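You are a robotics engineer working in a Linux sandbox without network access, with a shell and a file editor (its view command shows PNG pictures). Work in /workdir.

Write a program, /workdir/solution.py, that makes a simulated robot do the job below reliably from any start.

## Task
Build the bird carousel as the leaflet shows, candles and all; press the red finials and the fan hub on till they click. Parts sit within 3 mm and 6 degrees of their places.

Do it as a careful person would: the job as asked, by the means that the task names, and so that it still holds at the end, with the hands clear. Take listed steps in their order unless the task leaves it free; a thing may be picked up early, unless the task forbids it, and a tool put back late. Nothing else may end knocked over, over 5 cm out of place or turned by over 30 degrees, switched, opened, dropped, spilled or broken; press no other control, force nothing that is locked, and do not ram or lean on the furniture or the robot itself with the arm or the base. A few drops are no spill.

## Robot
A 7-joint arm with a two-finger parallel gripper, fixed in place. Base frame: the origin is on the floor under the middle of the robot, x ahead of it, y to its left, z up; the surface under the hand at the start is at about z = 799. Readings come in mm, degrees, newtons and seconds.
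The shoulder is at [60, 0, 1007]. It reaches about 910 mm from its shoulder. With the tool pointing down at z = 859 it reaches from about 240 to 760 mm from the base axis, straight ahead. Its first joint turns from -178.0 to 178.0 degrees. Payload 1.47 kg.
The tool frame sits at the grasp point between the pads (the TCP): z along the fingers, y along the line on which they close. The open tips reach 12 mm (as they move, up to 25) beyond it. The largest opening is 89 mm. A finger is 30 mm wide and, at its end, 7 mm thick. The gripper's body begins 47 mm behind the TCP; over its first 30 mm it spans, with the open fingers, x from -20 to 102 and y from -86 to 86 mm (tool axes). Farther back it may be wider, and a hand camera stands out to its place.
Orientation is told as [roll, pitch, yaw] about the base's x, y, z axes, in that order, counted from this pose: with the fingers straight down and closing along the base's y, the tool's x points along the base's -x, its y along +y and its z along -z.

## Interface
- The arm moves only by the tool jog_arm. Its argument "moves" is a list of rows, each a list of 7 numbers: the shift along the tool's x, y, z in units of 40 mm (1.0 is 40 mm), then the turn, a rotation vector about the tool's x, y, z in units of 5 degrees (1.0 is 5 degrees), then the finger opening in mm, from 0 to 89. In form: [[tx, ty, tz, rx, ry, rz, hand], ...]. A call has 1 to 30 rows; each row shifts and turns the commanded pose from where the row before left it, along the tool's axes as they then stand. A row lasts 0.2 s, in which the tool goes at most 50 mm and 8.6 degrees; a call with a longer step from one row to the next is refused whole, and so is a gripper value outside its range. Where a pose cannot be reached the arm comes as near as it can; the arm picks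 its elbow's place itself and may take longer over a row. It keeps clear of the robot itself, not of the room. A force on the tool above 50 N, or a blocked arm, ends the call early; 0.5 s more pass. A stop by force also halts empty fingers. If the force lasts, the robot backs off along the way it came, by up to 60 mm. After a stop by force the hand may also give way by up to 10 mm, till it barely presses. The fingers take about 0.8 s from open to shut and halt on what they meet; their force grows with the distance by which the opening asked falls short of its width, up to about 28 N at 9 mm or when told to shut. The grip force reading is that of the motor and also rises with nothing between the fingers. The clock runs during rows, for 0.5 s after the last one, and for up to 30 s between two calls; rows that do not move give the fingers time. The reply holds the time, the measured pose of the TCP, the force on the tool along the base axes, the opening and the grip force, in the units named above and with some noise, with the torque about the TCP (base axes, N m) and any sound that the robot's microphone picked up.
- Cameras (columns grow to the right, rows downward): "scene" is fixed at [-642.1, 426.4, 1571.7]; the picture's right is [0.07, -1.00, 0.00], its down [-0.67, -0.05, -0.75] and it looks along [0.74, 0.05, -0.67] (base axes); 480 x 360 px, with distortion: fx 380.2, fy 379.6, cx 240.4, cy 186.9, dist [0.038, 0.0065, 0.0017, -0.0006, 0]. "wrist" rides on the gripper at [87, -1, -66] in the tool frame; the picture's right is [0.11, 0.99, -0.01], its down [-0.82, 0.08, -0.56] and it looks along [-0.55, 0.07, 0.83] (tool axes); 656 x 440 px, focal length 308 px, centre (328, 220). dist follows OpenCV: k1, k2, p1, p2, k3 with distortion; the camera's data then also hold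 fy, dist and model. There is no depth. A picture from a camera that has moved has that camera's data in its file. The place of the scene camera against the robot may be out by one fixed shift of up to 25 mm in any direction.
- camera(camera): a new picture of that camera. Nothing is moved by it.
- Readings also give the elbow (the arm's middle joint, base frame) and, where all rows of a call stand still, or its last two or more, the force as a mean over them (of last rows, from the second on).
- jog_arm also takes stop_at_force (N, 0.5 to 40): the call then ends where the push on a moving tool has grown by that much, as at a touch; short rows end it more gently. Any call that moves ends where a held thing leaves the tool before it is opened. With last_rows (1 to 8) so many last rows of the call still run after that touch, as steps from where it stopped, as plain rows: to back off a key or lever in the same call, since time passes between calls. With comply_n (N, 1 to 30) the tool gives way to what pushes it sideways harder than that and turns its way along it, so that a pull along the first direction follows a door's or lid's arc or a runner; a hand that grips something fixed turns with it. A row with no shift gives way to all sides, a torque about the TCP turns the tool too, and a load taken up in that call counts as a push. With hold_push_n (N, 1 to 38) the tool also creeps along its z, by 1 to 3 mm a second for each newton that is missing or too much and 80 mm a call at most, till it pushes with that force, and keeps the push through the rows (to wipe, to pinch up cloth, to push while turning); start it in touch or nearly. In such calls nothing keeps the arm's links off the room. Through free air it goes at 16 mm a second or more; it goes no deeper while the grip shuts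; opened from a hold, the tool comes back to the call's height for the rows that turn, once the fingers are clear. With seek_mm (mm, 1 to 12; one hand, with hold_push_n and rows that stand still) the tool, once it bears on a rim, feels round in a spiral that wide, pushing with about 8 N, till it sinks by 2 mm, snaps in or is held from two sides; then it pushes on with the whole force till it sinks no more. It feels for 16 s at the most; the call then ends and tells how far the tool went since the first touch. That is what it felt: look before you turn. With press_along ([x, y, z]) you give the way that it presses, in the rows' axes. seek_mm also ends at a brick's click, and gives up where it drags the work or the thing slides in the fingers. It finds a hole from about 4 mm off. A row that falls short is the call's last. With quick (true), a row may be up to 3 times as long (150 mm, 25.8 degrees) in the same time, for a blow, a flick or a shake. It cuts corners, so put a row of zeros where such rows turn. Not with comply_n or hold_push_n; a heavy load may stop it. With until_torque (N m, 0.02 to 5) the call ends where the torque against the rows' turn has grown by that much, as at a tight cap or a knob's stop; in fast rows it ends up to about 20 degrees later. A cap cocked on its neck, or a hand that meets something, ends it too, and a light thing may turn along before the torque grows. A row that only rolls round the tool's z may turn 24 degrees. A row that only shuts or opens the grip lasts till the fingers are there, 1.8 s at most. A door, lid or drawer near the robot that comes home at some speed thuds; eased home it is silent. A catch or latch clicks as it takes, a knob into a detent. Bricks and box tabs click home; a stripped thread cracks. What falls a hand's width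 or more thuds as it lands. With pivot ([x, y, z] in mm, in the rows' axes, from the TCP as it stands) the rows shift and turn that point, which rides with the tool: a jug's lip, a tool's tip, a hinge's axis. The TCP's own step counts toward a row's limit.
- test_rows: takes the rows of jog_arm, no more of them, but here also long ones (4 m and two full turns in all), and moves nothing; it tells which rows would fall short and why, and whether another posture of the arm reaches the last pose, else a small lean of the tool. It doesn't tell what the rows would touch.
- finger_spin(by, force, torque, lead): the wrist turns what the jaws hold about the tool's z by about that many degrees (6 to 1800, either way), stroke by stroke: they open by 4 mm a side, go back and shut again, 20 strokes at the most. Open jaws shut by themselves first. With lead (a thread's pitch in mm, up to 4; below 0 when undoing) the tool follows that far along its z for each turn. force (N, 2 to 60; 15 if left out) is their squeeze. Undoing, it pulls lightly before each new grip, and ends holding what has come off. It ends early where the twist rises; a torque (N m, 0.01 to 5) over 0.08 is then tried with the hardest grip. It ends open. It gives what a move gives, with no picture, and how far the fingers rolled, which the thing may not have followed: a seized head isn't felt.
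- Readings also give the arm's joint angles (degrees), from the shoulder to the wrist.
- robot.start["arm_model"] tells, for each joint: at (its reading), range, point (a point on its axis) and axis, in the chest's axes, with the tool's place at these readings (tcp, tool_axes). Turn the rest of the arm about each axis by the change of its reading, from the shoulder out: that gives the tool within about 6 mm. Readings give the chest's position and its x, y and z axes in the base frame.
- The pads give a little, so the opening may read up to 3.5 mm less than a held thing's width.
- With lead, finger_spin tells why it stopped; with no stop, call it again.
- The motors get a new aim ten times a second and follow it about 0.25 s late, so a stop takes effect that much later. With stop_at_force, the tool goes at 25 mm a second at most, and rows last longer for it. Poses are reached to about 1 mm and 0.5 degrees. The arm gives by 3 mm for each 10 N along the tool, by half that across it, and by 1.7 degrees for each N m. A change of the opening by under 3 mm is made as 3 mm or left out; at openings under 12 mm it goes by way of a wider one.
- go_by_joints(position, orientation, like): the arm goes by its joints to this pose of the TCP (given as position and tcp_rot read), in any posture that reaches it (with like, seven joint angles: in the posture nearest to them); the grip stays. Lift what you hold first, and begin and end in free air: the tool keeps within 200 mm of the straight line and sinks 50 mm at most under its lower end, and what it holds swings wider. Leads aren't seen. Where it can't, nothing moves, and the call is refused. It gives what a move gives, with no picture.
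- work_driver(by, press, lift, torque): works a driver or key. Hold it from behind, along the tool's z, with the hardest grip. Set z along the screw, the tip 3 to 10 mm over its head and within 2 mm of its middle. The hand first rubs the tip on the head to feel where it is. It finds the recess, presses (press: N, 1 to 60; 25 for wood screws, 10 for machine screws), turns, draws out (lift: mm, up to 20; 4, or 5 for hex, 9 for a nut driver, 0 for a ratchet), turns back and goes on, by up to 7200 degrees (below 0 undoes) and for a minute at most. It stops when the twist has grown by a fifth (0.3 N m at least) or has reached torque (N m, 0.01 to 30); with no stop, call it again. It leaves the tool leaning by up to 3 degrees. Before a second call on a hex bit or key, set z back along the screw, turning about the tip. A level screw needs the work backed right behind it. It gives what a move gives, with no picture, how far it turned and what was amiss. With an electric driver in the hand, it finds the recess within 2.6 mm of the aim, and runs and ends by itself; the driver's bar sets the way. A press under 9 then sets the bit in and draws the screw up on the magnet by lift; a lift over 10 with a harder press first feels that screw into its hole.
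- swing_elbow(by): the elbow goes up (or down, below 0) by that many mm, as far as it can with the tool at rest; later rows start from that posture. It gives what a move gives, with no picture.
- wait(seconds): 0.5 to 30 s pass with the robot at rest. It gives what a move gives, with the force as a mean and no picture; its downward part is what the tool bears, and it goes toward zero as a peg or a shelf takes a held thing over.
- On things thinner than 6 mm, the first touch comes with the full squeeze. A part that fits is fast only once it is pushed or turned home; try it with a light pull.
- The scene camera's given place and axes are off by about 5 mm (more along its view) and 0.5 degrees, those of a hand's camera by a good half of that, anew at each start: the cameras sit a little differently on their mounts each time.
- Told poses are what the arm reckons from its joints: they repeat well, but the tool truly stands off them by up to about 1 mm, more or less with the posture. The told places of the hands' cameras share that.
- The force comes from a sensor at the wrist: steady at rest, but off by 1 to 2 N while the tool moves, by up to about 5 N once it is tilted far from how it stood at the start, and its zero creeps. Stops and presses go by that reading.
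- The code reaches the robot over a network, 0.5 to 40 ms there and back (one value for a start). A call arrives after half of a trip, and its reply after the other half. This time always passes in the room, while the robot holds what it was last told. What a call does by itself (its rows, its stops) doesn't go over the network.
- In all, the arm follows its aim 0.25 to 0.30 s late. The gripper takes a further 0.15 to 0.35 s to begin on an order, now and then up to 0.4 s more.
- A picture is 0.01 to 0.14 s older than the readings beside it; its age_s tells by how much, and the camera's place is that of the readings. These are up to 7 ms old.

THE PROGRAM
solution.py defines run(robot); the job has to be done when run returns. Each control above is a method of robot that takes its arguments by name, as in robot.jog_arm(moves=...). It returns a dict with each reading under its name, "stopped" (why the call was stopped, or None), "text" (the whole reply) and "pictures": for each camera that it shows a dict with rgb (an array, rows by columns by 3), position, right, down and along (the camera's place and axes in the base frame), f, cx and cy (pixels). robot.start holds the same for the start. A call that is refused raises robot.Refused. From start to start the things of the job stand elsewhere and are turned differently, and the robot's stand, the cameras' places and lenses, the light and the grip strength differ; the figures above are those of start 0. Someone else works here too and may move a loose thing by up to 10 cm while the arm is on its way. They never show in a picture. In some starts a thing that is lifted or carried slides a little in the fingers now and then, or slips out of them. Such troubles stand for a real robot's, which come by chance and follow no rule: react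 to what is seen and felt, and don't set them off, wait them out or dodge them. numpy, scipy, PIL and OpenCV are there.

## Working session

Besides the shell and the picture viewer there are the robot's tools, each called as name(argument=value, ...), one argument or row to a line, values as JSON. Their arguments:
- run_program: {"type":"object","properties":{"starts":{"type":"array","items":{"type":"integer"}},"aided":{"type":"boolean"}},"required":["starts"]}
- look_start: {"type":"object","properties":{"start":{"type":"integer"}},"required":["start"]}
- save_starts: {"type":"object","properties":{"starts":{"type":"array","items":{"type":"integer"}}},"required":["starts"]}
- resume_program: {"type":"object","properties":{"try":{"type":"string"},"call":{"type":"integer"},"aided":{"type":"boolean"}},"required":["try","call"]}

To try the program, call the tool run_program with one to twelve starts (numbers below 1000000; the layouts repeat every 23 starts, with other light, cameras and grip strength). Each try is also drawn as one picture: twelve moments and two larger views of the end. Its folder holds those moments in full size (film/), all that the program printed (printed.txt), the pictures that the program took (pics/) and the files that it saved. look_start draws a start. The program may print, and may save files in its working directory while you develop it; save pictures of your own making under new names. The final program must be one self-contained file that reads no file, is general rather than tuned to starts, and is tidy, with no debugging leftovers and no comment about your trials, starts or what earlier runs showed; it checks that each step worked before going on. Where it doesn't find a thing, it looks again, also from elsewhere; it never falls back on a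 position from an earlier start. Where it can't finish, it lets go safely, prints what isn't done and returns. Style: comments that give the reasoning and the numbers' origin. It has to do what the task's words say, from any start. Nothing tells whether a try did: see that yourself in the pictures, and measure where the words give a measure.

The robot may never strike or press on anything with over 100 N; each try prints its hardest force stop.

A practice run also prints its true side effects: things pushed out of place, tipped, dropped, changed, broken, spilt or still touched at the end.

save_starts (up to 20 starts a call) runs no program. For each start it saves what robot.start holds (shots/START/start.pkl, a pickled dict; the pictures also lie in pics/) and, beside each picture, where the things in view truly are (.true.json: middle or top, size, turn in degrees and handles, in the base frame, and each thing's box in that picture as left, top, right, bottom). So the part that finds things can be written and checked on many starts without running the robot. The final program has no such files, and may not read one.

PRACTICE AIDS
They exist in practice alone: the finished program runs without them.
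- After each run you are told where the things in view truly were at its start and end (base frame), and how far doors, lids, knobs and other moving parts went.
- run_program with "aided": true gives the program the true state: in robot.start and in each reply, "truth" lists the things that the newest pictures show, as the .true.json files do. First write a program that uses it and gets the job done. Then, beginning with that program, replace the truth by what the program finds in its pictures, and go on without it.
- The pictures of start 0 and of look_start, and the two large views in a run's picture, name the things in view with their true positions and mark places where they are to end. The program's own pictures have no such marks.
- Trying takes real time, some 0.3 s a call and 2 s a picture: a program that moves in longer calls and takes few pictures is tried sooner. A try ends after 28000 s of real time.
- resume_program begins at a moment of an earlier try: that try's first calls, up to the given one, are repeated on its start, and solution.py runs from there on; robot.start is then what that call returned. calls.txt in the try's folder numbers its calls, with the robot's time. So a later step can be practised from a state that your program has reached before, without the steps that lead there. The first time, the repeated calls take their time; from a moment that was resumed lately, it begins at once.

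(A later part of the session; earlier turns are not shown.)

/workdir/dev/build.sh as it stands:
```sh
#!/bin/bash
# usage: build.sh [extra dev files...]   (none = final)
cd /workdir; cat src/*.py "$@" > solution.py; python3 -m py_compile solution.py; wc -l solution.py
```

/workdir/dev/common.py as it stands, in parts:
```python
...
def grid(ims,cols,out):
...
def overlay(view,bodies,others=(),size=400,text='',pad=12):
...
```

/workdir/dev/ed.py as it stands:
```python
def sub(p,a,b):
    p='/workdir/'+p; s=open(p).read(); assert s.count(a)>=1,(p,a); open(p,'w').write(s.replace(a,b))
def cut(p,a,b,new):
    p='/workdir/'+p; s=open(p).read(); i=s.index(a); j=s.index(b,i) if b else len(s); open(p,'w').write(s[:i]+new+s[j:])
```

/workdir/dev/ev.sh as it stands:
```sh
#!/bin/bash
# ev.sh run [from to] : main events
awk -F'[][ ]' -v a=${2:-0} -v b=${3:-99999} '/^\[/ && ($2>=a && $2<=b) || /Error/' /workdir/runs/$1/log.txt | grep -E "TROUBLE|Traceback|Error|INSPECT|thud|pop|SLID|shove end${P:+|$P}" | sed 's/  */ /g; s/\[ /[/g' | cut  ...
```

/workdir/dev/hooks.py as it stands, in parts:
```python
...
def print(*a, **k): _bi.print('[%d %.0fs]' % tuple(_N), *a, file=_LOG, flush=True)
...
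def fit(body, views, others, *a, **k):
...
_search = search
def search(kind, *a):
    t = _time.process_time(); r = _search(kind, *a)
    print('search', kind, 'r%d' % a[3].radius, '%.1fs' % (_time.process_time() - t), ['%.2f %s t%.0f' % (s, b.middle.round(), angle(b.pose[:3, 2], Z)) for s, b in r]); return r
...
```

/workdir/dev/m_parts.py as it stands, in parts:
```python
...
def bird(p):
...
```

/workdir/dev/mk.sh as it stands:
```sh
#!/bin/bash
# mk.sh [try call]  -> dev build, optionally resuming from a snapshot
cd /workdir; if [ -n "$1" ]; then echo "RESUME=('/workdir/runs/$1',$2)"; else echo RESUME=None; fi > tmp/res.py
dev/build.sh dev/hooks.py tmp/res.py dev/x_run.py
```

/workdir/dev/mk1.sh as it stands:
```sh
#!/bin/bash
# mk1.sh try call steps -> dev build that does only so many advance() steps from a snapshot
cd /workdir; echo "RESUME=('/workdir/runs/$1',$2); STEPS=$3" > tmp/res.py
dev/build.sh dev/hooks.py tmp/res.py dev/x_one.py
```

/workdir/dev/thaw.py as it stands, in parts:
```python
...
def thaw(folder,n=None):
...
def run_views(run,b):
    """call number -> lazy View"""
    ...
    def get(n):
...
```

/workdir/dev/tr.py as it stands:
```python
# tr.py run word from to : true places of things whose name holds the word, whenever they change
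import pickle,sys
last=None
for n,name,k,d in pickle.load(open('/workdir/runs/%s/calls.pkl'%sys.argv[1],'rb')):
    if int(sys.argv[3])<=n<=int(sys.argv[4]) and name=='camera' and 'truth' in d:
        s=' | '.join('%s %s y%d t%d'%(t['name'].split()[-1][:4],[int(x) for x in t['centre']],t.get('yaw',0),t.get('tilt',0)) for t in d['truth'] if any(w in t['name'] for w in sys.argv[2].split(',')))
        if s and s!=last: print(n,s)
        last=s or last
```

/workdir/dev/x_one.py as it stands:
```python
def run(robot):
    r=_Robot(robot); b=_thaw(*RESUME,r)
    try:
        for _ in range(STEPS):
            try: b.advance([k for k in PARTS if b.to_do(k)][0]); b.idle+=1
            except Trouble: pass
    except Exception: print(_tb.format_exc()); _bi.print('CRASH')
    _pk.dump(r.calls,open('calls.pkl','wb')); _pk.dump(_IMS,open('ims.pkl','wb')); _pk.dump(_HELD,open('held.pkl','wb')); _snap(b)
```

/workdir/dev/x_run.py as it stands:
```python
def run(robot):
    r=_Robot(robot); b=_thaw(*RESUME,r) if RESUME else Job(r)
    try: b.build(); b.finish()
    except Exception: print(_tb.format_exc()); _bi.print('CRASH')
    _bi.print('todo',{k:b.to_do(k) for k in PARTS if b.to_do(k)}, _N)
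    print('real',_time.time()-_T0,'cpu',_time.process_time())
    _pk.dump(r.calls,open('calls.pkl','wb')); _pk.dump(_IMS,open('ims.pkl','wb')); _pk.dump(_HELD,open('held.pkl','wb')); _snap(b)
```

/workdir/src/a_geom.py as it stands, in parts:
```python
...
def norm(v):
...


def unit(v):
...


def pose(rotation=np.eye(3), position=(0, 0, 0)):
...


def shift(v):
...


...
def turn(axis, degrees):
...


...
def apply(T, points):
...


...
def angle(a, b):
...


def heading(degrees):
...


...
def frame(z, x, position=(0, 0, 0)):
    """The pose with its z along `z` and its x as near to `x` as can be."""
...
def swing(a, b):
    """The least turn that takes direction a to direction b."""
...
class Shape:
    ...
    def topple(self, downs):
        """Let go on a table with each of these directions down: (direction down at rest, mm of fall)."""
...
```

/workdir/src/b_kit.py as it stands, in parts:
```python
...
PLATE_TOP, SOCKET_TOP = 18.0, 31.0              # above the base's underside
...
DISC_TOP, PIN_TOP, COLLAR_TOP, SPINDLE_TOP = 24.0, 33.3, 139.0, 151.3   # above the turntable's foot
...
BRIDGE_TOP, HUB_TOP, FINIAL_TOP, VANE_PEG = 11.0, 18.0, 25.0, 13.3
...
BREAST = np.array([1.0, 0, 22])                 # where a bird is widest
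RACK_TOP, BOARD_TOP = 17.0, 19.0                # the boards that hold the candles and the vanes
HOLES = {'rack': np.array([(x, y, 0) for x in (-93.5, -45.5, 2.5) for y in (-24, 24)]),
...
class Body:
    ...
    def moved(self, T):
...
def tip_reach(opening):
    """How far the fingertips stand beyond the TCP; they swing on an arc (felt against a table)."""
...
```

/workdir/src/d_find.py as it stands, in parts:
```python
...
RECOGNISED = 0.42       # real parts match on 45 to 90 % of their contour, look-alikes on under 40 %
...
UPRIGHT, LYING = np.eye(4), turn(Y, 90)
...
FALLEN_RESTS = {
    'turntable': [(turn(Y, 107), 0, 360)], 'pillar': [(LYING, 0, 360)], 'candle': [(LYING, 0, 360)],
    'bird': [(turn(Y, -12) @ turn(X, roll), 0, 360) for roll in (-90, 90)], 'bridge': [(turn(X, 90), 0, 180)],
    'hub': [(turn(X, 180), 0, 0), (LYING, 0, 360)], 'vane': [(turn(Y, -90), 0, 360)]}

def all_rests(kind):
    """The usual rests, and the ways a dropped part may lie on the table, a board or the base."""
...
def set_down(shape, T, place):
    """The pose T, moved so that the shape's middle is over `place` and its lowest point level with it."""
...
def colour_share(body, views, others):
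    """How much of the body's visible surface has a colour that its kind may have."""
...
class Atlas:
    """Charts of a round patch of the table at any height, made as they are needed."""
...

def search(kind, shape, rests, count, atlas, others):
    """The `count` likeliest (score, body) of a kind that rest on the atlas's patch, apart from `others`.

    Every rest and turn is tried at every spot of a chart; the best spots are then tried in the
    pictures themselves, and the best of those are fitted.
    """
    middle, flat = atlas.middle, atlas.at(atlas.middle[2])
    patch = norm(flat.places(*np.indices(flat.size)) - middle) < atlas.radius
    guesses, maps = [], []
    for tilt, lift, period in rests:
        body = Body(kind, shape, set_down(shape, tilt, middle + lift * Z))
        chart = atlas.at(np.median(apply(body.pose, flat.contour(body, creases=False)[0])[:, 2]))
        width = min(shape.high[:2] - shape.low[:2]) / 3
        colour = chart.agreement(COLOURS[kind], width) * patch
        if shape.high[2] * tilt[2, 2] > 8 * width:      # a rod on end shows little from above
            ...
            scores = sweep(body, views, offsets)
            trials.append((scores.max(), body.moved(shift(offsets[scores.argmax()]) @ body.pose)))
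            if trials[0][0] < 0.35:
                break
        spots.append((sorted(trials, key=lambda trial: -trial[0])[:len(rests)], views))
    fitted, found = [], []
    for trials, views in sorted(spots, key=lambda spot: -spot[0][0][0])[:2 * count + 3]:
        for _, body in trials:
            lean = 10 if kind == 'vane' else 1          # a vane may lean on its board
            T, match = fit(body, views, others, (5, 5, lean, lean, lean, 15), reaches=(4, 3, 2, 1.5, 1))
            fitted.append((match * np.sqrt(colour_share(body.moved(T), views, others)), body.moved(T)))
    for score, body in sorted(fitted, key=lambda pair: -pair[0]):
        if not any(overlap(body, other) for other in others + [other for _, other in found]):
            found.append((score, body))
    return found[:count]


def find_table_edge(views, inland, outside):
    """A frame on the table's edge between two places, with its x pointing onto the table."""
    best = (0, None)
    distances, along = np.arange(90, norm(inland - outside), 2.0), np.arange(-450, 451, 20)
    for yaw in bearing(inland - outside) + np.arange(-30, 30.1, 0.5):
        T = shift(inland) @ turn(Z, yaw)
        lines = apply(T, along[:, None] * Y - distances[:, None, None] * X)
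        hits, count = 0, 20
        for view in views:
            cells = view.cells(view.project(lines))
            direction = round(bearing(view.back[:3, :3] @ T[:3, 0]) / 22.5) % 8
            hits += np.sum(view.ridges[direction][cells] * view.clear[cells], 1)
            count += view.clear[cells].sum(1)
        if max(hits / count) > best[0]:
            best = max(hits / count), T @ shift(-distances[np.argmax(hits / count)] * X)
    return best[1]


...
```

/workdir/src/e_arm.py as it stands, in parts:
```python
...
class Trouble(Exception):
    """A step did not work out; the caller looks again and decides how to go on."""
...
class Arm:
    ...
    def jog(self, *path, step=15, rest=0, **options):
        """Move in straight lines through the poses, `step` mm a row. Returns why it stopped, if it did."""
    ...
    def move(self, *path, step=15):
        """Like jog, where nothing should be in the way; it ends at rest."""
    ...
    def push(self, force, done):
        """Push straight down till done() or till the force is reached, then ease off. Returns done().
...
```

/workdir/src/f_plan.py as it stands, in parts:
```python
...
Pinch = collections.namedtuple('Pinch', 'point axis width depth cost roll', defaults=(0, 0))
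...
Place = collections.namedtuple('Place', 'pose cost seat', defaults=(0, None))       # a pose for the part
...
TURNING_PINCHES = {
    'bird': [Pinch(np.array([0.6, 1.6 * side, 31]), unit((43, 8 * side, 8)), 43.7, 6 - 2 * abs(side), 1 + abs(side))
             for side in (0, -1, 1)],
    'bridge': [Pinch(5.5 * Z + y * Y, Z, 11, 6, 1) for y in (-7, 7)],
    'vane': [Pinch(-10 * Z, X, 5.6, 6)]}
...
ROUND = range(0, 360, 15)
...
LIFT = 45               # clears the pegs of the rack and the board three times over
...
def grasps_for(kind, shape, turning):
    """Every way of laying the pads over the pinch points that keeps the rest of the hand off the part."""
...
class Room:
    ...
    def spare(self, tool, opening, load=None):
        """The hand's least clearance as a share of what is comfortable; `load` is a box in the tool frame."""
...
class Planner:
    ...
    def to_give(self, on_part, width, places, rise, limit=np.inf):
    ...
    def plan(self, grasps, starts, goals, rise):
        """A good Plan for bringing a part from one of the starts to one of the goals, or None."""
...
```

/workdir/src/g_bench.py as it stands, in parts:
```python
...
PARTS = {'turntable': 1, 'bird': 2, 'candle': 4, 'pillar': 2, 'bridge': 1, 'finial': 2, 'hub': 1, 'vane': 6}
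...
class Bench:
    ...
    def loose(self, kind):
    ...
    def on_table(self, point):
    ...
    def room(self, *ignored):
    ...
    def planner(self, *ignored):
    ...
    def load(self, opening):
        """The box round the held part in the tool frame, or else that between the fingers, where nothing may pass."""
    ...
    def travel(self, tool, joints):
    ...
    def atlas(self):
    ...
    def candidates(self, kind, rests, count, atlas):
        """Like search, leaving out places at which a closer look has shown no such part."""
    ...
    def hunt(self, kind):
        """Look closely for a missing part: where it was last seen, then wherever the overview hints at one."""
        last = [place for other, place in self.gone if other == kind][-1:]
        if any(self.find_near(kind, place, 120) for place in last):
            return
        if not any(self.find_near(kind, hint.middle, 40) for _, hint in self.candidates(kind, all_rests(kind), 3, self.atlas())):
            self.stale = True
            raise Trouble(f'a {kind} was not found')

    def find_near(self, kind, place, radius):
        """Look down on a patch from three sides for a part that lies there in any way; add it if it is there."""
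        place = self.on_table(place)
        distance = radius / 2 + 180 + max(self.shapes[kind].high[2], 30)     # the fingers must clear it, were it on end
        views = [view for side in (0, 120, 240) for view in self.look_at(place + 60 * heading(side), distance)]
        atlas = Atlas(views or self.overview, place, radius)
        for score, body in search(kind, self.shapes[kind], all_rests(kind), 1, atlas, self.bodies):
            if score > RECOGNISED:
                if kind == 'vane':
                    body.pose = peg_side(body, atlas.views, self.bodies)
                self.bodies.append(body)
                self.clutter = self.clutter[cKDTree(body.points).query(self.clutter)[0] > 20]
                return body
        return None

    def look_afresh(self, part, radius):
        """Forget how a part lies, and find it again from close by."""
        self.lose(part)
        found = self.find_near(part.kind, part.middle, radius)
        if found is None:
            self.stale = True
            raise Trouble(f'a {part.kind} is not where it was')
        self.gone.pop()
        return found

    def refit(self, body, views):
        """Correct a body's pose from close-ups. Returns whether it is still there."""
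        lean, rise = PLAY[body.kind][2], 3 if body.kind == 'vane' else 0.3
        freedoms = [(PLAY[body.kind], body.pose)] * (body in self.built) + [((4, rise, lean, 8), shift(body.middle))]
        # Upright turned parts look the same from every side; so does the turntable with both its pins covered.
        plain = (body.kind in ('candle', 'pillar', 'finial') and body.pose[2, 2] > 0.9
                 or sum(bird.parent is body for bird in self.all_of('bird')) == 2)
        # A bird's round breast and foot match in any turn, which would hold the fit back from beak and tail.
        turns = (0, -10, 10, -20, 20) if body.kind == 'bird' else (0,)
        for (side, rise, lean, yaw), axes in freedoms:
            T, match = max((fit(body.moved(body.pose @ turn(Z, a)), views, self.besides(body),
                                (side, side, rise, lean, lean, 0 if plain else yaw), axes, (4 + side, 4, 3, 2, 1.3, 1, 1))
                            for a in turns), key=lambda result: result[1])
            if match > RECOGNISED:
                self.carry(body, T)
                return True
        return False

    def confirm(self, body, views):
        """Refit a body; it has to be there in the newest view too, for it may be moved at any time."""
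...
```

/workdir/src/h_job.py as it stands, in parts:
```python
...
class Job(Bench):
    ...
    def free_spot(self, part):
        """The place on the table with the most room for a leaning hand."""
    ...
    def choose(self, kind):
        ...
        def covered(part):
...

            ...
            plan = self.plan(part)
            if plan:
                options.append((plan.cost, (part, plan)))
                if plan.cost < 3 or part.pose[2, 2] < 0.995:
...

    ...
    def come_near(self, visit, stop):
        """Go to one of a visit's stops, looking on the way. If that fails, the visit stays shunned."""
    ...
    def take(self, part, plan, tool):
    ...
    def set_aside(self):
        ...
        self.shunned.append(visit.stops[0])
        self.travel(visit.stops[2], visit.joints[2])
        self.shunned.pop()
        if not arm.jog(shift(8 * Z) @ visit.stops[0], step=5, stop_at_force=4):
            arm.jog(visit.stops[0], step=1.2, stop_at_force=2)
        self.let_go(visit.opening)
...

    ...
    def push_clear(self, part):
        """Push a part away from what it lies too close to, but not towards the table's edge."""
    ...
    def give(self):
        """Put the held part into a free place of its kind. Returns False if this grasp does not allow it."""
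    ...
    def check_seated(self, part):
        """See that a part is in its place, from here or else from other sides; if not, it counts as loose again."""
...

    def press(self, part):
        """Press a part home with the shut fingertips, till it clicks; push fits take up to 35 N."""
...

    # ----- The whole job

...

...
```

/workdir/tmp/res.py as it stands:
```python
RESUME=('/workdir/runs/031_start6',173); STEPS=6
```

resume_program(
  try="031_start6",
  call=173,
  aided=true,
)

```text
start 6: the program ran to its end; ended at 522 s after 145 calls; force stops 0; side effects: none; picture: runs/032_start6/film.png
truly, at the start (base frame, mm): carousel turntable middle [646.0, 202.0, 875.0], turned -6.0 degrees; little blue bird middle [336.0, 375.0, 819.0], turned -134.0 degrees; little blue bird middle [620.0, 26.0, 819.0], turned -65.0 degrees; turned pillar middle [495.0, 146.0, 868.0], turned 147.0 degrees; turned pillar middle [525.0, 108.0, 868.0], turned 132.0 degrees; bridge bar middle [363.0, 59.0, 805.0], turned -45.0 degrees; fan vane middle [-4.0, 327.0, 806.0], turned -56.0 degrees; fan vane middle [50.0, 466.0, 821.0], turned 136.0 degrees; fan vane middle [64.0, 530.0, 810.0], turned -156.0 degrees; fan vane middle [78.0, 335.0, 821.0], turned -45.0 degrees; fan vane middle [129.0, 385.0, 821.0], turned -46.0 degrees; fan vane middle [181.0, 435.0, 821.0], turned -46.0 degrees; little red candle middle [457.0, 117.0, 832.0], turned 53.0 degrees; little red candle middle [487.0, 79.0, 832.0], turned 8.0 degrees; little red candle middle [516.0, 41.0, 832.0], turned 64.0 degrees; little red candle middle [554.0, 71.0, 832.0], turned 110.0 degrees
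truly, at the end (base frame, mm): carousel turntable middle [249.0, 277.0, 894.0], turned 140.0 degrees; little blue bird middle [673.0, -82.0, 808.0], turned -41.0 degrees; little blue bird middle [231.0, 255.0, 862.0], turned -40.0 degrees; turned pillar middle [495.0, 146.0, 868.0], turned 147.0 degrees; turned pillar middle [525.0, 108.0, 868.0], turned 132.0 degrees; bridge bar middle [363.0, 59.0, 805.0], turned -45.0 degrees; fan vane middle [-4.0, 327.0, 806.0], turned -56.0 degrees; fan vane middle [50.0, 466.0, 821.0], turned 136.0 degrees; fan vane middle [64.0, 530.0, 810.0], turned -156.0 degrees; fan vane middle [78.0, 335.0, 821.0], turned -45.0 degrees; fan vane middle [129.0, 385.0, 821.0], turned -46.0 degrees; fan vane middle [181.0, 435.0, 821.0], turned -46.0 degrees; little red candle middle [457.0, 117.0, 832.0], turned 53.0 degrees; little red candle middle [487.0, 79.0, 832.0], turned 8.0 degrees; little red candle middle [516.0, 41.0, 832.0], turned 64.0 degrees; little red candle middle [554.0, 70.0, 832.0], turned 110.0 degrees
```

```bash
cd /workdir && P='took|search b|PLAN.*(seat|ASIDE)|held b|reach' W=140 dev/ev.sh 032_start6 | grep -v refit_held; python3 dev/tr.py 032_start6 bird 0 999 | sed 's/bird \[231, 255, 862\] y-40 t0//' | uniq -f1
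```

```text
[211 348s] shove end [0.64 -45.21 2.56] [0. -0.2 0.2]
[226 366s] search bird r70 1.1s ['0.62 [572. -7. 808.] t90']
[234 387s] shove end [28.42 -29.31 0.66] [0. -0.4 1.1]
[249 403s] search bird r70 1.0s ['0.65 [597. -37. 808.] t90']
[257 426s] shove end [21.47 -13.67 -0.89] [0.4 -0.3 0.2]
[272 443s] search bird r70 1.0s ['0.60 [615. -54. 808.] t89']
[280 467s] shove end [42.4 -10.98 0.46] [0.1 -0.2 0.1]
[295 482s] search bird r70 0.7s ['0.65 [649. -53. 808.] t90']
[303 506s] shove end [31.39 -31.34 -0.69] [0. 0. 0.4]
[318 522s] search bird r70 0.8s ['0.66 [674. -82. 808.] t90']
178 bird [580, 22, 808] y20 t89 | 
218 bird [571, -7, 808] y-39 t89 | 
241 bird [596, -37, 808] y-50 t89 | 
264 bird [614, -54, 808] y-60 t89 | 
287 bird [648, -53, 808] y-31 t89 | 
310 bird [673, -82, 808] y-41 t89 | 
```

```bash
cd /workdir && cat > tmp/a.py <<'E'
exec(open('/workdir/dev/thaw.py').read())
for n in (226,249,272,295):
    b=thaw('032_start6',n); p=b.loose('bird')[0]; print(p.pose[2]-[0,0,0,b.table])
    out=[]
    for g in grasps_for('bird',p.shape,True):
        T=p.pose@g.pose; lean=angle(T[:3,2],-Z)
        if lean<25 and g.pose[2,2]<0.1 and g.pose[2,0]>0: out.append((round(float(g.pose[2,2]),2),round(float(g.pose[1,1]),2),round(g.cost,1),round(float(b.room(p).spare(T,g.width+5)*3.5),1)))
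    print(sorted(out,key=lambda o:-o[3])[:12])
E
python3 tmp/a.py
```

```text
[ 0.21 -0.98  0.01  8.03]
[(-0.0, -0.0, 5.2, -0.8), (-0.0, -0.0, 3.6, -0.9), (-0.0, -0.0, 2.6, -1.0), (-0.0, -0.0, 2.4, -1.1), (-0.0, -0.0, 2.6, -1.3), (-0.25, 0.0, 5.2, -1.4), (-0.0, -0.0, 3.6, -1.4), (-0.0, -0.0, 5.2, -1.5), (-0.0, -0.0, 4.2, -2.2), (-0.25, 0.0, 3.6, -2.3), (-0.0, -0.0, 2.5, -2.3), (-0.0, -0.0, 1.5, -2.4)]
[ 0.21 -0.98  0.    8.1 ]
[(-0.0, -0.0, 5.2, -0.9), (-0.0, -0.0, 3.6, -1.0), (-0.0, -0.0, 2.6, -1.2), (-0.0, -0.0, 2.4, -1.3), (-0.25, 0.0, 5.2, -1.5), (-0.0, -0.0, 2.6, -1.5), (-0.0, -0.0, 3.6, -1.7), (-0.0, -0.0, 5.2, -1.8), (-0.25, 0.0, 3.6, -2.4), (-0.0, -0.0, 4.2, -2.4), (-0.0, -0.0, 2.5, -2.5), (-0.0, -0.0, 1.5, -2.6)]
[ 0.22 -0.98  0.01  8.51]
[(-0.0, -0.0, 5.2, -0.4), (-0.0, -0.0, 3.6, -0.5), (-0.0, -0.0, 2.6, -0.6), (-0.0, -0.0, 2.4, -0.7), (-0.0, -0.0, 2.6, -0.9), (-0.25, 0.0, 5.2, -1.0), (-0.0, -0.0, 3.6, -1.0), (-0.0, -0.0, 5.2, -1.1), (-0.0, -0.0, 4.2, -1.8), (-0.25, 0.0, 3.6, -1.9), (-0.0, -0.0, 2.5, -1.9), (-0.0, -0.0, 1.5, -2.0)]
[ 0.21 -0.98 -0.    8.46]
[(-0.0, -0.0, 5.2, -0.6), (-0.0, -0.0, 3.6, -0.7), (-0.0, -0.0, 2.6, -0.9), (-0.0, -0.0, 2.4, -1.1), (-0.25, 0.0, 5.2, -1.3), (-0.0, -0.0, 2.6, -1.3), (-0.0, -0.0, 3.6, -1.5), (-0.0, -0.0, 5.2, -1.6), (-0.25, 0.0, 3.6, -2.1), (-0.0, -0.0, 4.2, -2.1), (-0.0, -0.0, 2.5, -2.2), (-0.0, -0.0, 1.5, -2.4)]
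```

```bash
cd /workdir && cat > tmp/e.py <<'E'
exec(open('/workdir/dev/ed.py').read())
cut('src/f_plan.py',"    'bird': [Pinch(np.array([0.6","    'bridge': [Pinch(5.5","""    'bird': [Pinch(0.6 * X + 31 * Z, unit((43, 0, 8)), 43.8, 6, 1)]
    + [Pinch(1.6 * side * Y + 31.3 * Z, unit((43, 9 * side, 8)), 43.6, 4, 2) for side in (-1, 1)],
""")
E
python3 tmp/e.py; python3 tmp/a.py
```

```text
[ 0.21 -0.98  0.01  8.03]
[(-0.29, 0.2, 2.5, 1.0), (-0.29, 0.2, 3.5, 1.0), (-0.29, 0.2, 5.2, 1.0), (-0.29, 0.2, 3.3, 0.8), (-0.29, 0.2, 4.9, 0.8), (-0.29, 0.2, 2.3, 0.7), (-0.29, 0.2, 3.2, 0.7), (-0.29, 0.2, 4.8, 0.7), (-0.04, 0.2, 2.3, 0.7), (-0.04, 0.2, 2.5, 0.7), (-0.04, 0.2, 2.5, 0.7), (-0.04, 0.2, 3.5, 0.7)]
[ 0.21 -0.98  0.    8.1 ]
[(-0.04, 0.2, 5.2, 3.7), (-0.04, 0.2, 3.5, 3.6), (-0.04, 0.2, 2.5, 3.5), (-0.04, 0.2, 2.3, 3.3), (-0.04, 0.2, 4.9, 3.2), (-0.04, 0.2, 2.5, 3.1), (-0.04, 0.2, 3.3, 3.1), (-0.29, 0.2, 5.2, 3.0), (-0.04, 0.2, 2.3, 3.0), (-0.04, 0.2, 3.5, 2.9), (-0.04, 0.2, 5.2, 2.8), (-0.04, 0.2, 2.1, 2.8)]
[ 0.22 -0.98  0.01  8.51]
[(-0.04, 0.2, 3.5, 4.2), (-0.04, 0.2, 5.2, 4.2), (-0.04, 0.2, 2.5, 4.0), (-0.04, 0.2, 2.3, 3.9), (-0.04, 0.2, 2.5, 3.7), (-0.04, 0.2, 3.3, 3.7), (-0.04, 0.2, 4.9, 3.7), (-0.29, 0.2, 5.2, 3.6), (-0.04, 0.2, 3.5, 3.6), (-0.04, 0.2, 5.2, 3.5), (-0.04, 0.2, 2.3, 3.5), (-0.04, 0.2, 2.1, 3.4)]
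[ 0.21 -0.98 -0.    8.46]
[(-0.04, 0.2, 5.2, 4.0), (-0.04, 0.2, 3.5, 3.9), (-0.04, 0.2, 2.5, 3.7), (-0.04, 0.2, 2.3, 3.5), (-0.04, 0.2, 4.9, 3.5), (-0.04, 0.2, 3.3, 3.4), (-0.29, 0.2, 5.2, 3.3), (-0.04, 0.2, 2.5, 3.3), (-0.04, 0.2, 2.3, 3.2), (-0.04, 0.2, 3.5, 3.1), (-0.04, 0.2, 5.2, 3.0), (-0.04, 0.2, 2.1, 3.0)]
```

```bash
cd /workdir && sed -i 's/43.6, 4, 2) for side/43.6, 5.5, 2) for side/' src/f_plan.py && dev/mk1.sh 031_start12 242 4
```

```text
2204 solution.py
```

resume_program(
  try="031_start12",
  call=242,
  aided=true,
)

```text
start 12: the program ran to its end; ended at 653 s after 140 calls; force stops 0; side effects: none; picture: runs/033_start12/film.png
truly, at the start (base frame, mm): carousel turntable middle [356.0, 261.0, 876.0], turned -87.0 degrees; little blue bird middle [565.0, 133.0, 813.0], turned -22.0 degrees; little blue bird middle [519.0, 341.0, 813.0], turned -141.0 degrees; turned pillar middle [440.0, 229.0, 863.0], turned -57.0 degrees; turned pillar middle [479.0, 199.0, 863.0], turned 84.0 degrees; bridge bar middle [289.0, 107.0, 799.0], turned -46.0 degrees; fan vane middle [-68.0, 501.0, 815.0], turned 126.0 degrees; fan vane middle [-8.0, 544.0, 815.0], turned 126.0 degrees; fan vane middle [52.0, 587.0, 815.0], turned 126.0 degrees; fan vane middle [21.0, 366.0, 805.0], turned 51.0 degrees; fan vane middle [119.0, 570.0, 805.0], turned 129.0 degrees; fan vane middle [120.0, 493.0, 815.0], turned -54.0 degrees; little red candle middle [411.0, 189.0, 827.0], turned -151.0 degrees; little red candle middle [450.0, 160.0, 827.0], turned -24.0 degrees; little red candle middle [489.0, 130.0, 827.0], turned -90.0 degrees; little red candle middle [519.0, 169.0, 827.0], turned 110.0 degrees
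truly, at the end (base frame, mm): carousel turntable middle [209.0, 349.0, 890.0], turned -172.0 degrees; little blue bird middle [625.0, -131.0, 802.0], turned -158.0 degrees; little blue bird middle [205.0, 379.0, 857.0], turned -172.0 degrees; turned pillar middle [440.0, 229.0, 863.0], turned -57.0 degrees; turned pillar middle [479.0, 199.0, 863.0], turned 84.0 degrees; bridge bar middle [289.0, 107.0, 799.0], turned -46.0 degrees; fan vane middle [-68.0, 501.0, 815.0], turned 126.0 degrees; fan vane middle [-8.0, 544.0, 815.0], turned 126.0 degrees; fan vane middle [52.0, 587.0, 815.0], turned 126.0 degrees; fan vane middle [21.0, 366.0, 805.0], turned 51.0 degrees; fan vane middle [119.0, 570.0, 805.0], turned 129.0 degrees; fan vane middle [120.0, 493.0, 815.0], turned -54.0 degrees; little red candle middle [411.0, 189.0, 827.0], turned -151.0 degrees; little red candle middle [450.0, 160.0, 827.0], turned -24.0 degrees; little red candle middle [489.0, 130.0, 827.0], turned -90.0 degrees; little red candle middle [519.0, 169.0, 827.0], turned 110.0 degrees
```

```bash
cd /workdir && P='took|search b|PLAN.*(seat|ASIDE)|held b|reach|seated' W=140 dev/ev.sh 033_start12 | grep -v refit_held
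```

```text
[254 506s] search bird r120 1.0s ['0.39 [626. -131. 801.] t90']
[254 506s] search bird r600 5.7s ['0.43 [625. -131. 801.] t89', '0.27 [-146. 322. 820.] t90', '0.25 [-162. 318. 802.] t90', '0.23 [625. -130
[266 522s] search bird r40 0.8s ['0.36 [625. -131. 801.] t90']
[277 536s] search bird r40 0.3s []
[285 542s] search bird r40 0.3s []
[285 542s] TROUBLE a bird was not found
[312 570s] search bird r600 1.1s ['0.21 [626. -134. 812.] t0', '0.20 [-188. 385. 813.] t0']
[324 584s] search bird r120 0.8s ['0.39 [626. -131. 801.] t90']
[324 584s] search bird r600 5.6s ['0.46 [625. -131. 801.] t90', '0.28 [-165. 316. 802.] t90', '0.21 [-146. 320. 820.] t90', '0.20 [-224. 424
[336 601s] search bird r40 0.8s ['0.38 [625. -131. 801.] t90']
[347 619s] search bird r40 0.3s []
[355 625s] search bird r40 0.3s []
[355 625s] TROUBLE a bird was not found
[382 653s] search bird r600 1.1s ['0.25 [626. -134. 812.] t0', '0.16 [-199. 398. 813.] t0']
```

```bash
cd /workdir && cat > tmp/a.py <<'E'
exec(open('/workdir/dev/thaw.py').read())
b=thaw('033_start12',242); cams,get=run_views('033_start12',b); V=[get(n) for n in cams[:6]]
ims=[]
for vs in (V[:3],V[3:]):
    s,body=search('bird',b.shapes['bird'],all_rests('bird'),1,Atlas(vs,np.array([626,-131,b.table]),40),b.bodies)[0]
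    print(s,body.pose[2]-[0,0,0,b.table],colour_share(body,vs,b.bodies),[round(fit(body.moved(body.pose@turn(Z,a)),vs,b.bodies,(3,3,1,1,1,8))[1],2) for a in (-30,-20,-10,0,10,20,30)])
    ims+=[overlay(v,[body],size=300) for v in vs]
grid(ims[:4],4,'tmp/m.png')
E
python3 tmp/a.py
```

```text
0.39273489198995926 [ 0.21 -0.98 -0.    7.94] 0.5277777777777778 [np.float64(0.59), np.float64(0.53), np.float64(0.53), np.float64(0.55), np.float64(0.57), np.float64(0.63), np.float64(0.74)]
0.36138560590957775 [ 0.2  -0.98 -0.    8.  ] 0.5185185185185185 [np.float64(0.48), np.float64(0.48), np.float64(0.49), np.float64(0.52), np.float64(0.54), np.float64(0.62), np.float64(0.76)]
```

View /workdir/tmp/m.png

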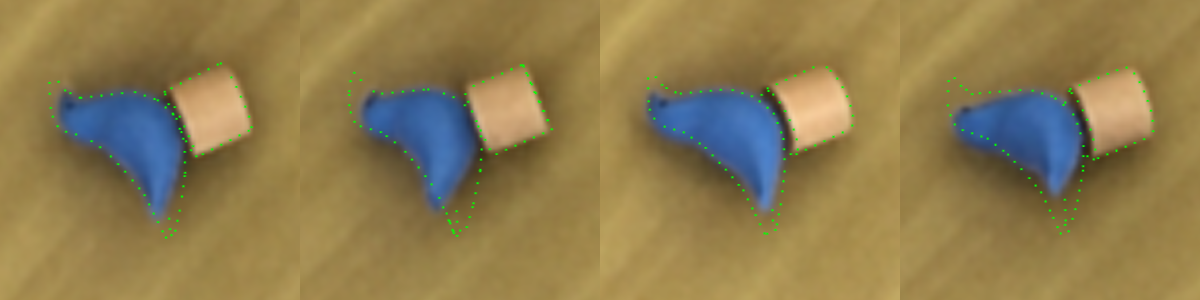

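```bash
cd /workdir && cat > tmp/e.py <<'E'
exec(open('/workdir/dev/ed.py').read())
sub('src/d_find.py',"""    'bird': [(turn(Y, -12) @ turn(X, roll), 0, 360) for roll in (-90, 90)], 'bridge': [(turn(X, 90), 0, 180)],
    'hub': [(turn(X, 180), 0, 0), (LYING, 0, 360)], 'vane': [(turn(Y, -90), 0, 360)]}""",
"""    'bird': [(turn(Y, pitch) @ turn(X, roll), 0, 360) for pitch in (-12, 19) for roll in (-90, 90)],
    'bridge': [(turn(X, 90), 0, 180)], 'hub': [(turn(X, 180), 0, 0), (LYING, 0, 360)], 'vane': [(turn(Y, -90), 0, 360)]}""")
sub('src/b_kit.py',"RACK_TOP, BOARD_TOP =","TAIL = np.array([-20.0, 0, 27])\nRACK_TOP, BOARD_TOP =")
cut('src/h_job.py',"    def press(self, part):","    # ----- The whole job",'''    def touch(self, part, spot, yaws, confirm):
        """Come down on a spot (a pose) of a part with the shut fingertips. Returns whether there was room."""
        arm, tips, before = self.arm, frame(-Z, X, tip_reach(0) * Z), part.middle
        visit = self.planner(part).to_give(tips, 0, [Place(spot @ turn(Z, yaw)) for yaw in yaws], LIFT)
        if visit is None:
            return False
        arm.opening = 0
        confirm(self.come_near(visit, 2))
        if norm(part.middle - before) > 5:
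            raise Trouble(f'a {part.kind} is not where it was')
        tool = shift(part.middle - before) @ visit.stops[0]
        arm.move(shift(14 * Z) @ tool)
        arm.jog(shift(-5 * Z) @ tool, step=1.5, stop_at_force=3)
        print('press touch', (arm.tool - tool)[:3, 3])
        return True

    def rock_onto_tail(self, bird):
        """A fallen bird with its beak on the table cannot be pinched there, but it rocks over like a see-saw."""
        tail = self.on_table(apply(bird.pose, TAIL * self.scale)) + 11 * self.scale * Z     # its top, once it is down
        if self.touch(bird, frame(Z, bird.pose[:3, 2], tail), (0, 180), lambda views: self.confirm(bird, views)):
            self.arm.move(shift(15 * Z) @ self.arm.aim, step=2)
            self.look_afresh(bird, 30)
        else:
            self.push_clear(bird)

    def press(self, part):
        """Press a part home with the shut fingertips, till it clicks; push fits take up to 35 N."""
        arm, clicks = self.arm, self.arm.clicks
        if not self.touch(part, part.pose @ shift(part.shape.high[2] * Z), ROUND, self.refit_carousel):
            raise Trouble(f'there is no room to press a {part.kind}')
        part.fast = arm.push(40, lambda: arm.clicks > clicks)
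        arm.move(shift(LIFT * Z) @ arm.aim)
        self.check_seated(part)

''')
sub('src/h_job.py',"""            if plan:
                plan, tool""","""            if kind == 'bird' and part.pose[2, 0] < -0.1:
                self.rock_onto_tail(part)
            elif plan:
                plan, tool""")
E
python3 tmp/e.py; dev/mk1.sh 031_start12 242 5
```

```text
2221 solution.py
```

resume_program(
  try="031_start12",
  call=242,
  aided=true,
)

```text
start 12: the program ran to its end; ended at 678 s after 77 calls; force stops 0; side effects: carousel bird0 is still touched; picture: runs/034_start12/film.png
truly, at the start (base frame, mm): carousel turntable middle [356.0, 261.0, 876.0], turned -87.0 degrees; little blue bird middle [565.0, 133.0, 813.0], turned -22.0 degrees; little blue bird middle [519.0, 341.0, 813.0], turned -141.0 degrees; turned pillar middle [440.0, 229.0, 863.0], turned -57.0 degrees; turned pillar middle [479.0, 199.0, 863.0], turned 84.0 degrees; bridge bar middle [289.0, 107.0, 799.0], turned -46.0 degrees; fan vane middle [-68.0, 501.0, 815.0], turned 126.0 degrees; fan vane middle [-8.0, 544.0, 815.0], turned 126.0 degrees; fan vane middle [52.0, 587.0, 815.0], turned 126.0 degrees; fan vane middle [21.0, 366.0, 805.0], turned 51.0 degrees; fan vane middle [119.0, 570.0, 805.0], turned 129.0 degrees; fan vane middle [120.0, 493.0, 815.0], turned -54.0 degrees; little red candle middle [411.0, 189.0, 827.0], turned -151.0 degrees; little red candle middle [450.0, 160.0, 827.0], turned -24.0 degrees; little red candle middle [489.0, 130.0, 827.0], turned -90.0 degrees; little red candle middle [519.0, 169.0, 827.0], turned 110.0 degrees
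truly, at the end (base frame, mm): carousel turntable middle [209.0, 349.0, 890.0], turned -172.0 degrees; little blue bird middle [520.0, -21.0, 845.0], turned -113.0 degrees; little blue bird middle [205.0, 379.0, 857.0], turned -172.0 degrees; turned pillar middle [440.0, 229.0, 863.0], turned -57.0 degrees; turned pillar middle [479.0, 199.0, 863.0], turned 84.0 degrees; bridge bar middle [289.0, 107.0, 799.0], turned -46.0 degrees; fan vane middle [-68.0, 501.0, 815.0], turned 126.0 degrees; fan vane middle [-8.0, 544.0, 815.0], turned 126.0 degrees; fan vane middle [52.0, 587.0, 815.0], turned 126.0 degrees; fan vane middle [21.0, 366.0, 805.0], turned 51.0 degrees; fan vane middle [119.0, 570.0, 805.0], turned 129.0 degrees; fan vane middle [120.0, 493.0, 815.0], turned -54.0 degrees; little red candle middle [411.0, 189.0, 827.0], turned -151.0 degrees; little red candle middle [450.0, 160.0, 827.0], turned -24.0 degrees; little red candle middle [489.0, 130.0, 827.0], turned -90.0 degrees; little red candle middle [519.0, 169.0, 827.0], turned 110.0 degrees
```

```bash
cd /workdir && P='took|search b|PLAN.*(seat|ASIDE)|held b|reach|seated|touch' W=140 dev/ev.sh 034_start12 | grep -v refit_held
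```

```text
[254 506s] search bird r120 1.2s ['0.60 [625. -131. 801.] t89']
[254 506s] PLAN 0.1s ASIDE grasp [-4.03 -21.56 31.29] z[0.2 0.98 0.04] yaw 180.0 w 44.6 costs 3.1 1.6 1.7 lean 9 9 open 18 [-15. 26. 0. 109.
[254 506s] PLAN 2.1s ASIDE grasp [-4.64 -24.77 30.95] z[0.26 0.85 -0.46] yaw 96.9 w 44.6 costs 6.0 1.8 3.3 lean 27 62 open 18 [-22. 44. 0. 7
[262 547s] press touch [0.42 -0.25 0.94]
[277 564s] search bird r30 1.2s ['0.64 [629. -129. 801.] t90']
[277 564s] PLAN 0.2s ASIDE grasp [3.12 -18.28 37.71] z[-0.2 0.98 -0.04] yaw 180.0 w 44.6 costs 3.3 0.8 0.8 lean 2 2 open 18 [-14. 35. 0. 93.
[277 564s] PLAN 2.1s ASIDE grasp [3.12 -18.28 37.71] z[-0.2 0.98 -0.04] yaw 180.0 w 44.6 costs 3.3 0.8 29.6 lean 2 3 open 18 [-14. 35. 0. 93
[283 599s] reach spare 1.38
[285 604s] took bird gap 44.5 width 44.6 off [0.19 0.05 0.55]
[287 606s] held bird m 0.78 gap 44.5 foot [0.12 0.13 0.01] r [-0.76 -0.16 0.28] 
[309 635s] search bird r60 1.7s ['0.58 [520. -21. 801.] t90']
[309 635s] PLAN 0.1s ASIDE grasp [4.03 -18.28 32.79] z[-0.2 0.98 -0.04] yaw 180.0 w 44.6 costs 3.1 0.8 0.9 lean 2 2 open 18 [-3. 14. 0. 125.
[309 635s] PLAN 2.1s ASIDE grasp [4.62 -20.43 32.04] z[-0.08 0.85 -0.52] yaw 117.7 w 44.6 costs 5.1 4.3 2.7 lean 32 59 open 18 [-5. 36. 0. 9
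[315 671s] reach spare 0.75
[317 676s] took bird gap 44.5 width 44.6 off [-1.02 0.05 -0.38]
[319 678s] held bird m 0.71 gap 44.5 foot [-0.09 -0.09 -0.27] r [-0.73 -0.41 0.42] 
```

```bash
cd /workdir && cat > tmp/e.py <<'E'
exec(open('/workdir/dev/ed.py').read())
sub('src/h_job.py',"""        self.travel(visit.stops[2], visit.joints[2])
        self.shunned.pop()
""","""        self.travel(visit.stops[2], visit.joints[2])
        if visit.place.cost < 15:       # a mere makeshift stays shunned, so that the next one is another
            self.shunned.pop()
""")
E
python3 tmp/e.py; tail -1 runs/034_start12/calls.txt; ls runs/034_start12/*.pkl | xargs -n1 basename | tr '\n' ' '; dev/mk1.sh 034_start12 319 2
```

```text
319 678.2 s camera
calls.pkl held.pkl ims.pkl overview242.pkl snap242.pkl snap254.pkl snap277.pkl snap287.pkl snap309.pkl snap319.pkl 2222 solution.py
```

resume_program(
  try="034_start12",
  call=319,
  aided=true,
)

```text
start 12: the program ran to its end; ended at 777 s after 48 calls; force stops 0; side effects: none; picture: runs/035_start12/film.png
truly, at the start (base frame, mm): carousel turntable middle [356.0, 261.0, 876.0], turned -87.0 degrees; little blue bird middle [565.0, 133.0, 813.0], turned -22.0 degrees; little blue bird middle [519.0, 341.0, 813.0], turned -141.0 degrees; turned pillar middle [440.0, 229.0, 863.0], turned -57.0 degrees; turned pillar middle [479.0, 199.0, 863.0], turned 84.0 degrees; bridge bar middle [289.0, 107.0, 799.0], turned -46.0 degrees; fan vane middle [-68.0, 501.0, 815.0], turned 126.0 degrees; fan vane middle [-8.0, 544.0, 815.0], turned 126.0 degrees; fan vane middle [52.0, 587.0, 815.0], turned 126.0 degrees; fan vane middle [21.0, 366.0, 805.0], turned 51.0 degrees; fan vane middle [119.0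, 570.0, 805.0], turned 129.0 degrees; fan vane middle [120.0, 493.0, 815.0], turned -54.0 degrees; little red candle middle [411.0, 189.0, 827.0], turned -151.0 degrees; little red candle middle [450.0, 160.0, 827.0], turned -24.0 degrees; little red candle middle [489.0, 130.0, 827.0], turned -90.0 degrees; little red candle middle [519.0, 169.0, 827.0], turned 110.0 degrees
truly, at the end (base frame, mm): carousel turntable middle [209.0, 350.0, 890.0], turned -173.0 degrees; little blue bird middle [213.0, 320.0, 857.0], turned 6.0 degrees; little blue bird middle [205.0, 379.0, 857.0], turned -173.0 degrees; turned pillar middle [440.0, 229.0, 863.0], turned -57.0 degrees; turned pillar middle [479.0, 199.0, 863.0], turned 84.0 degrees; bridge bar middle [289.0, 107.0, 799.0], turned -46.0 degrees; fan vane middle [-68.0, 501.0, 815.0], turned 126.0 degrees; fan vane middle [-8.0, 544.0, 815.0], turned 126.0 degrees; fan vane middle [52.0, 587.0, 815.0], turned 126.0 degrees; fan vane middle [21.0, 366.0, 805.0], turned 51.0 degrees; fan vane middle [119.0, 570.0, 805.0], turned 129.0 degrees; fan vane middle [120.0, 493.0, 815.0], turned -54.0 degrees; little red candle middle [411.0, 189.0, 827.0], turned -151.0 degrees; little red candle middle [450.0, 160.0, 827.0], turned -24.0 degrees; little red candle middle [489.0, 130.0, 827.0], turned -90.0 degrees; little red candle middle [519.0, 169.0, 827.0], turned 110.0 degrees
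```

```bash
cd /workdir && P='took|search b|PLAN.*(seat|ASIDE)|held b|reach|seated|touch' W=140 dev/ev.sh 035_start12 | grep -v refit_held
```

```text
[344 738s] search bird r60 1.1s ['0.80 [519. -20. 812.] t1']
[344 738s] PLAN 3.9s seat grasp [18.39 0. 34.6 ] z[-0.5 0. -0.87] yaw 0.0 w 17.2 costs 1.8 0.7 4.3 lean 29 30 open 18 [-6. 34. 0. 93. 6. 82.
[350 751s] reach spare 1.12
[352 756s] took bird gap 17.2 width 17.2 off [0.24 -0.63 0.32]
[354 758s] held bird m 0.68 gap 17.2 foot [0.19 0.67 0.15] r [-1.11 -0.08 0.64] 
[361 766s] held bird m 0.66 gap 17.2 foot [0.26 -0.23 -0.32] r [0.11 0.61 -1.13] 
[367 777s] seated bird [0.02 0.24 0.04] [-0.06 -0.27 -0.65]
```

```bash
cd /workdir; cat > tmp/e.py <<'E'
exec(open('/workdir/dev/ed.py').read())
sub('src/d_find.py','def search(kind, shape, rests, count, atlas, others):','def search(kind, shape, rests, count, atlas, others, lean=1):')
sub('src/d_find.py','''    pictures themselves, and the best of those are fitted.
    """
''','''    pictures themselves, and the best of those are fitted, free to `lean` by so many degrees and mm.
    """
    lean = 10 if kind == 'vane' else lean       # a vane may lean on its board
''')
sub('src/d_find.py',"            lean = 10 if kind == 'vane' else 1          # a vane may lean on its board\n","")
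sub('src/d_find.py','def find_table_edge(','''def search_askew(kind, shape, atlas, others):
    """Like search, for one part that has fallen so that it leans on something. It is slow, as it tries every tilt."""
    step = {'turntable': 10, 'pillar': 10}.get(kind, 22)
    tilts = [turn(Y, tilt) @ turn(Z, yaw) for tilt in range(step // 2, 180, step)
             for yaw in np.arange(0, {'bird': 360, 'vane': 360, 'bridge': 180}.get(kind, 1), step / heading(tilt)[1])]
    # It may bear on the table, a board or the base, the cups, the turntable's disc or, if a vane, the fan.
    lifts = [0, PLATE_TOP, SOCKET_TOP, PLATE_TOP + (COLLAR_TOP + HUB_TOP if kind == 'vane' else DISC_TOP)]
    found = []
    for lift, k in itertools.product(lifts, range(0, len(tilts), 12)):
        rests = [(tilt, lift * shape.scale, 360) for tilt in tilts[k:k + 12]]
        found += search(kind, shape, rests, 1, atlas, others, lean=10)
    # Among so many guesses, chance matches come out better by about this much.
    return [(score - 0.08, body) for score, body in sorted(found, key=lambda pair: -pair[0])[:1]]


def find_table_edge(''')
cut('src/g_bench.py',"        for score, body in search(kind, self.shapes[kind], all_rests(kind), 1, atlas, self.bodies):","            if score > RECOGNISED:","""        found = search(kind, self.shapes[kind], all_rests(kind), 1, atlas, self.bodies)
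        if fallen and all(score < RECOGNISED + 0.08 for score, _ in found):
            found += search_askew(kind, self.shapes[kind], atlas, self.bodies)
        for score, body in sorted(found, key=lambda pair: -pair[0]):
""")
sub('src/g_bench.py',"def find_near(self, kind, place, radius):","def find_near(self, kind, place, radius, fallen):")
sub('src/g_bench.py',"self.find_near(kind, place, 120)","self.find_near(kind, place, 120, self.idle < 6)")
sub('src/g_bench.py',"""        if not any(self.find_near(kind, hint.middle, 40) for _, hint in self.candidates(kind, all_rests(kind), 3, self.atlas())):""",
"""        hints = self.candidates(kind, all_rests(kind), 3, self.atlas())
        if not any(self.find_near(kind, hint.middle, 40, 3 < self.idle < 8) for _, hint in hints):""")
sub('src/g_bench.py',"self.find_near(part.kind, part.middle, radius)","self.find_near(part.kind, part.middle, radius, radius > 30)")
sub('dev/hooks.py',"def search(kind, *a):\n    t = _time.process_time(); r = _search(kind, *a)","def search(kind, *a, **k):\n    t = _time.process_time(); r = _search(kind, *a, **k)")
E
python3 tmp/e.py; cat > tmp/a.py <<'E'
exec(open('/workdir/dev/thaw.py').read())
b=thaw('031_start3',109); cams,get=run_views('031_start3',b); V=[get(n) for n in cams if 109<n<=121]; print(len(V))
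t=time.time(); r=search_askew('turntable',b.shapes['turntable'],Atlas(V,b.on_table(b.gone[-1][1]),120),b.bodies)
for s,x in r: print(s,x.middle,angle(x.pose[:3,2],Z),time.time()-t)
b.bodies.append(x); p=b.plan(x); print(p and (p.cost,p.give.place.seat is not None))
for k in ('vane','candle','hub','pillar'):
  t=time.time(); r=search_askew(k,b.shapes[k],Atlas(V,b.on_table(b.gone[-1][1]),120),b.bodies)
  for s,x in r: print(k,s,x.middle,angle(x.pose[:3,2],Z),time.time()-t)
E
python3 tmp/a.py
```

```text
3
0.6446662185991443 [313.09 289.61 906.09] 31.444996718193853 31.05171489715576
(np.float64(0.37974824081349384), True)
vane 0.2864236202947994 [232.11 260.68 818.94] 41.453567894768156 56.060356855392456
hub 0.22304657962326901 [275.87 341.9  833.73] 123.91471581444831 9.25602674484253
pillar 0.15737539898225522 [383.   331.85 890.1 ] 25.17985643463614 11.387805700302124
```

```bash
cd /workdir && sed -i 's/self.find_near(kind, place, 120, self.idle < 6)/self.find_near(kind, place, 120, True)/; s/40, 3 < self.idle < 8)/40, self.idle > 3)/' src/g_bench.py; cat > dev/t_fallen.py <<'E'
exec(open('/workdir/dev/thaw.py').read())
run=sys.argv[1]; ns=sorted(int(g.split('snap')[-1][:-4]) for g in glob.glob('runs/'+run+'/snap*.pkl'))
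def todo(n):
    f=pickle.load(open('runs/%s/snap%d.pkl'%(run,n),'rb')); ks=[f['bodies'][i][0] for i in f['built']]
    return ([k for k in PARTS if ks.count(k)<PARTS[k]]+[None])[0] if f['held'] is None else None
last={todo(n):n for n in ns}
for kind in sys.argv[2].split(','):
  for tilt,_,_ in FALLEN_RESTS[kind]:
    for yaw in (20,140,260):
        b=thaw(run,last[kind]); b.idle=2; part=b.loose(kind)[0]; part.pose=set_down(part.shape,turn(Z,yaw)@tilt,b.free_spot(part)); out=[]; t=time.time()
        for i in range(4):
            r=b.plan(part)
            if r is None: out.append('none'); break
            out.append('%s %.1f+%.1f+%.1f lean %.0f>%.0f tilt %.0f'%('seat' if r.give.place.seat else 'aside',r.grasp.cost,r.take.cost,r.give.cost,angle(r.take.stops[0][:3,2],-Z),angle(r.give.stops[0][:3,2],-Z),angle(r.give.place.pose[:3,2],Z)))
            if r.give.place.seat: break
            if r.give.place.cost>15: b.shunned.append(r.give.stops[0])
            T=r.give.place.pose; e=part.shape.topple(-T[2:3,:3])[0][0]; part.pose=set_down(part.shape,T@swing(e,-T[2,:3]),b.free_spot(part))
        print(kind,round(angle(tilt[:3,2],Z)),yaw,out,round(time.time()-t),flush=True)
E
(timeout 570 python3 dev/t_fallen.py 031_start7 turntable,candle,pillar > tmp/f1.txt 2>&1 &  timeout 570 python3 dev/t_fallen.py 031_start7 bridge,hub > tmp/f2.txt 2>&1; wait); cat tmp/f1.txt tmp/f2.txt
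```

```text
turntable 107 20 ['seat 0.5+0.1+4.9 lean 17>90 tilt 0'] 1
turntable 107 140 ['seat 0.5+2.4+1.4 lean 49>60 tilt 0'] 1
turntable 107 260 ['seat 0.5+0.4+2.3 lean 32>75 tilt 0'] 1
candle 90 20 ['aside 4.3+2.0+2.7 lean 15>73 tilt 2', 'seat 0.0+0.1+0.1 lean 15>15 tilt 0'] 17
candle 90 140 ['aside 4.3+2.0+2.7 lean 15>73 tilt 2', 'seat 0.0+0.1+0.1 lean 15>15 tilt 0'] 16
candle 90 260 ['seat 5.9+1.8+2.5 lean 30>60 tilt 0'] 1
pillar 90 20 ['seat 4.0+1.3+2.5 lean 15>75 tilt 0'] 2
pillar 90 140 ['seat 4.0+1.3+2.5 lean 15>75 tilt 0'] 2
pillar 90 260 ['seat 4.0+1.3+2.5 lean 15>75 tilt 0'] 2
bridge 90 20 ['aside 1.0+-0.0+7.8 lean 0>48 tilt 42', 'seat 0.0+0.4+0.1 lean 1>0 tilt 0'] 9
bridge 90 140 ['aside 1.0+-0.0+7.8 lean 0>48 tilt 42', 'seat 0.0+0.4+0.1 lean 1>0 tilt 0'] 10
bridge 90 260 ['aside 1.0+-0.0+7.8 lean 0>48 tilt 42', 'seat 0.0+0.4+0.1 lean 1>0 tilt 0'] 9
hub 180 20 ['aside 3.4+3.6+1.6 lean 60>30 tilt 90', 'seat 0.0+0.4+1.5 lean 30>60 tilt 0'] 9
hub 180 140 ['aside 3.4+3.6+1.6 lean 60>30 tilt 90', 'seat 0.0+0.4+1.5 lean 30>60 tilt 0'] 9
hub 180 260 ['aside 3.4+3.6+1.6 lean 60>30 tilt 90', 'seat 0.0+0.4+1.5 lean 30>60 tilt 0'] 9
hub 90 20 ['seat 0.0+0.1+2.5 lean 15>75 tilt 0'] 1
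hub 90 140 ['seat 0.0+0.4+1.5 lean 30>60 tilt 0'] 1
hub 90 260 ['seat 0.0+0.4+1.5 lean 30>60 tilt 0'] 1
```

```bash
cd /workdir && cat > tmp/e.py <<'E'
exec(open('/workdir/dev/ed.py').read())
sub('src/g_bench.py',"""        # A bird's round breast and foot match in any turn, which would hold the fit back from beak and tail.
        turns = (0, -10, 10, -20, 20) if body.kind == 'bird' else (0,)
""","""        # Round outlines match in any turn, which would hold the fit back from a bird's tail or the bare hub's holes.
        bare = not any(other.parent is body for other in self.built)
        turns = {'bird': (0, -10, 10, -20, 20), 'hub': (0, -15, 15, 30)}.get(body.kind, (0,)) if bare else (0,)
""")
E
python3 tmp/e.py; dev/mk.sh
```

```text
2241 solution.py
```

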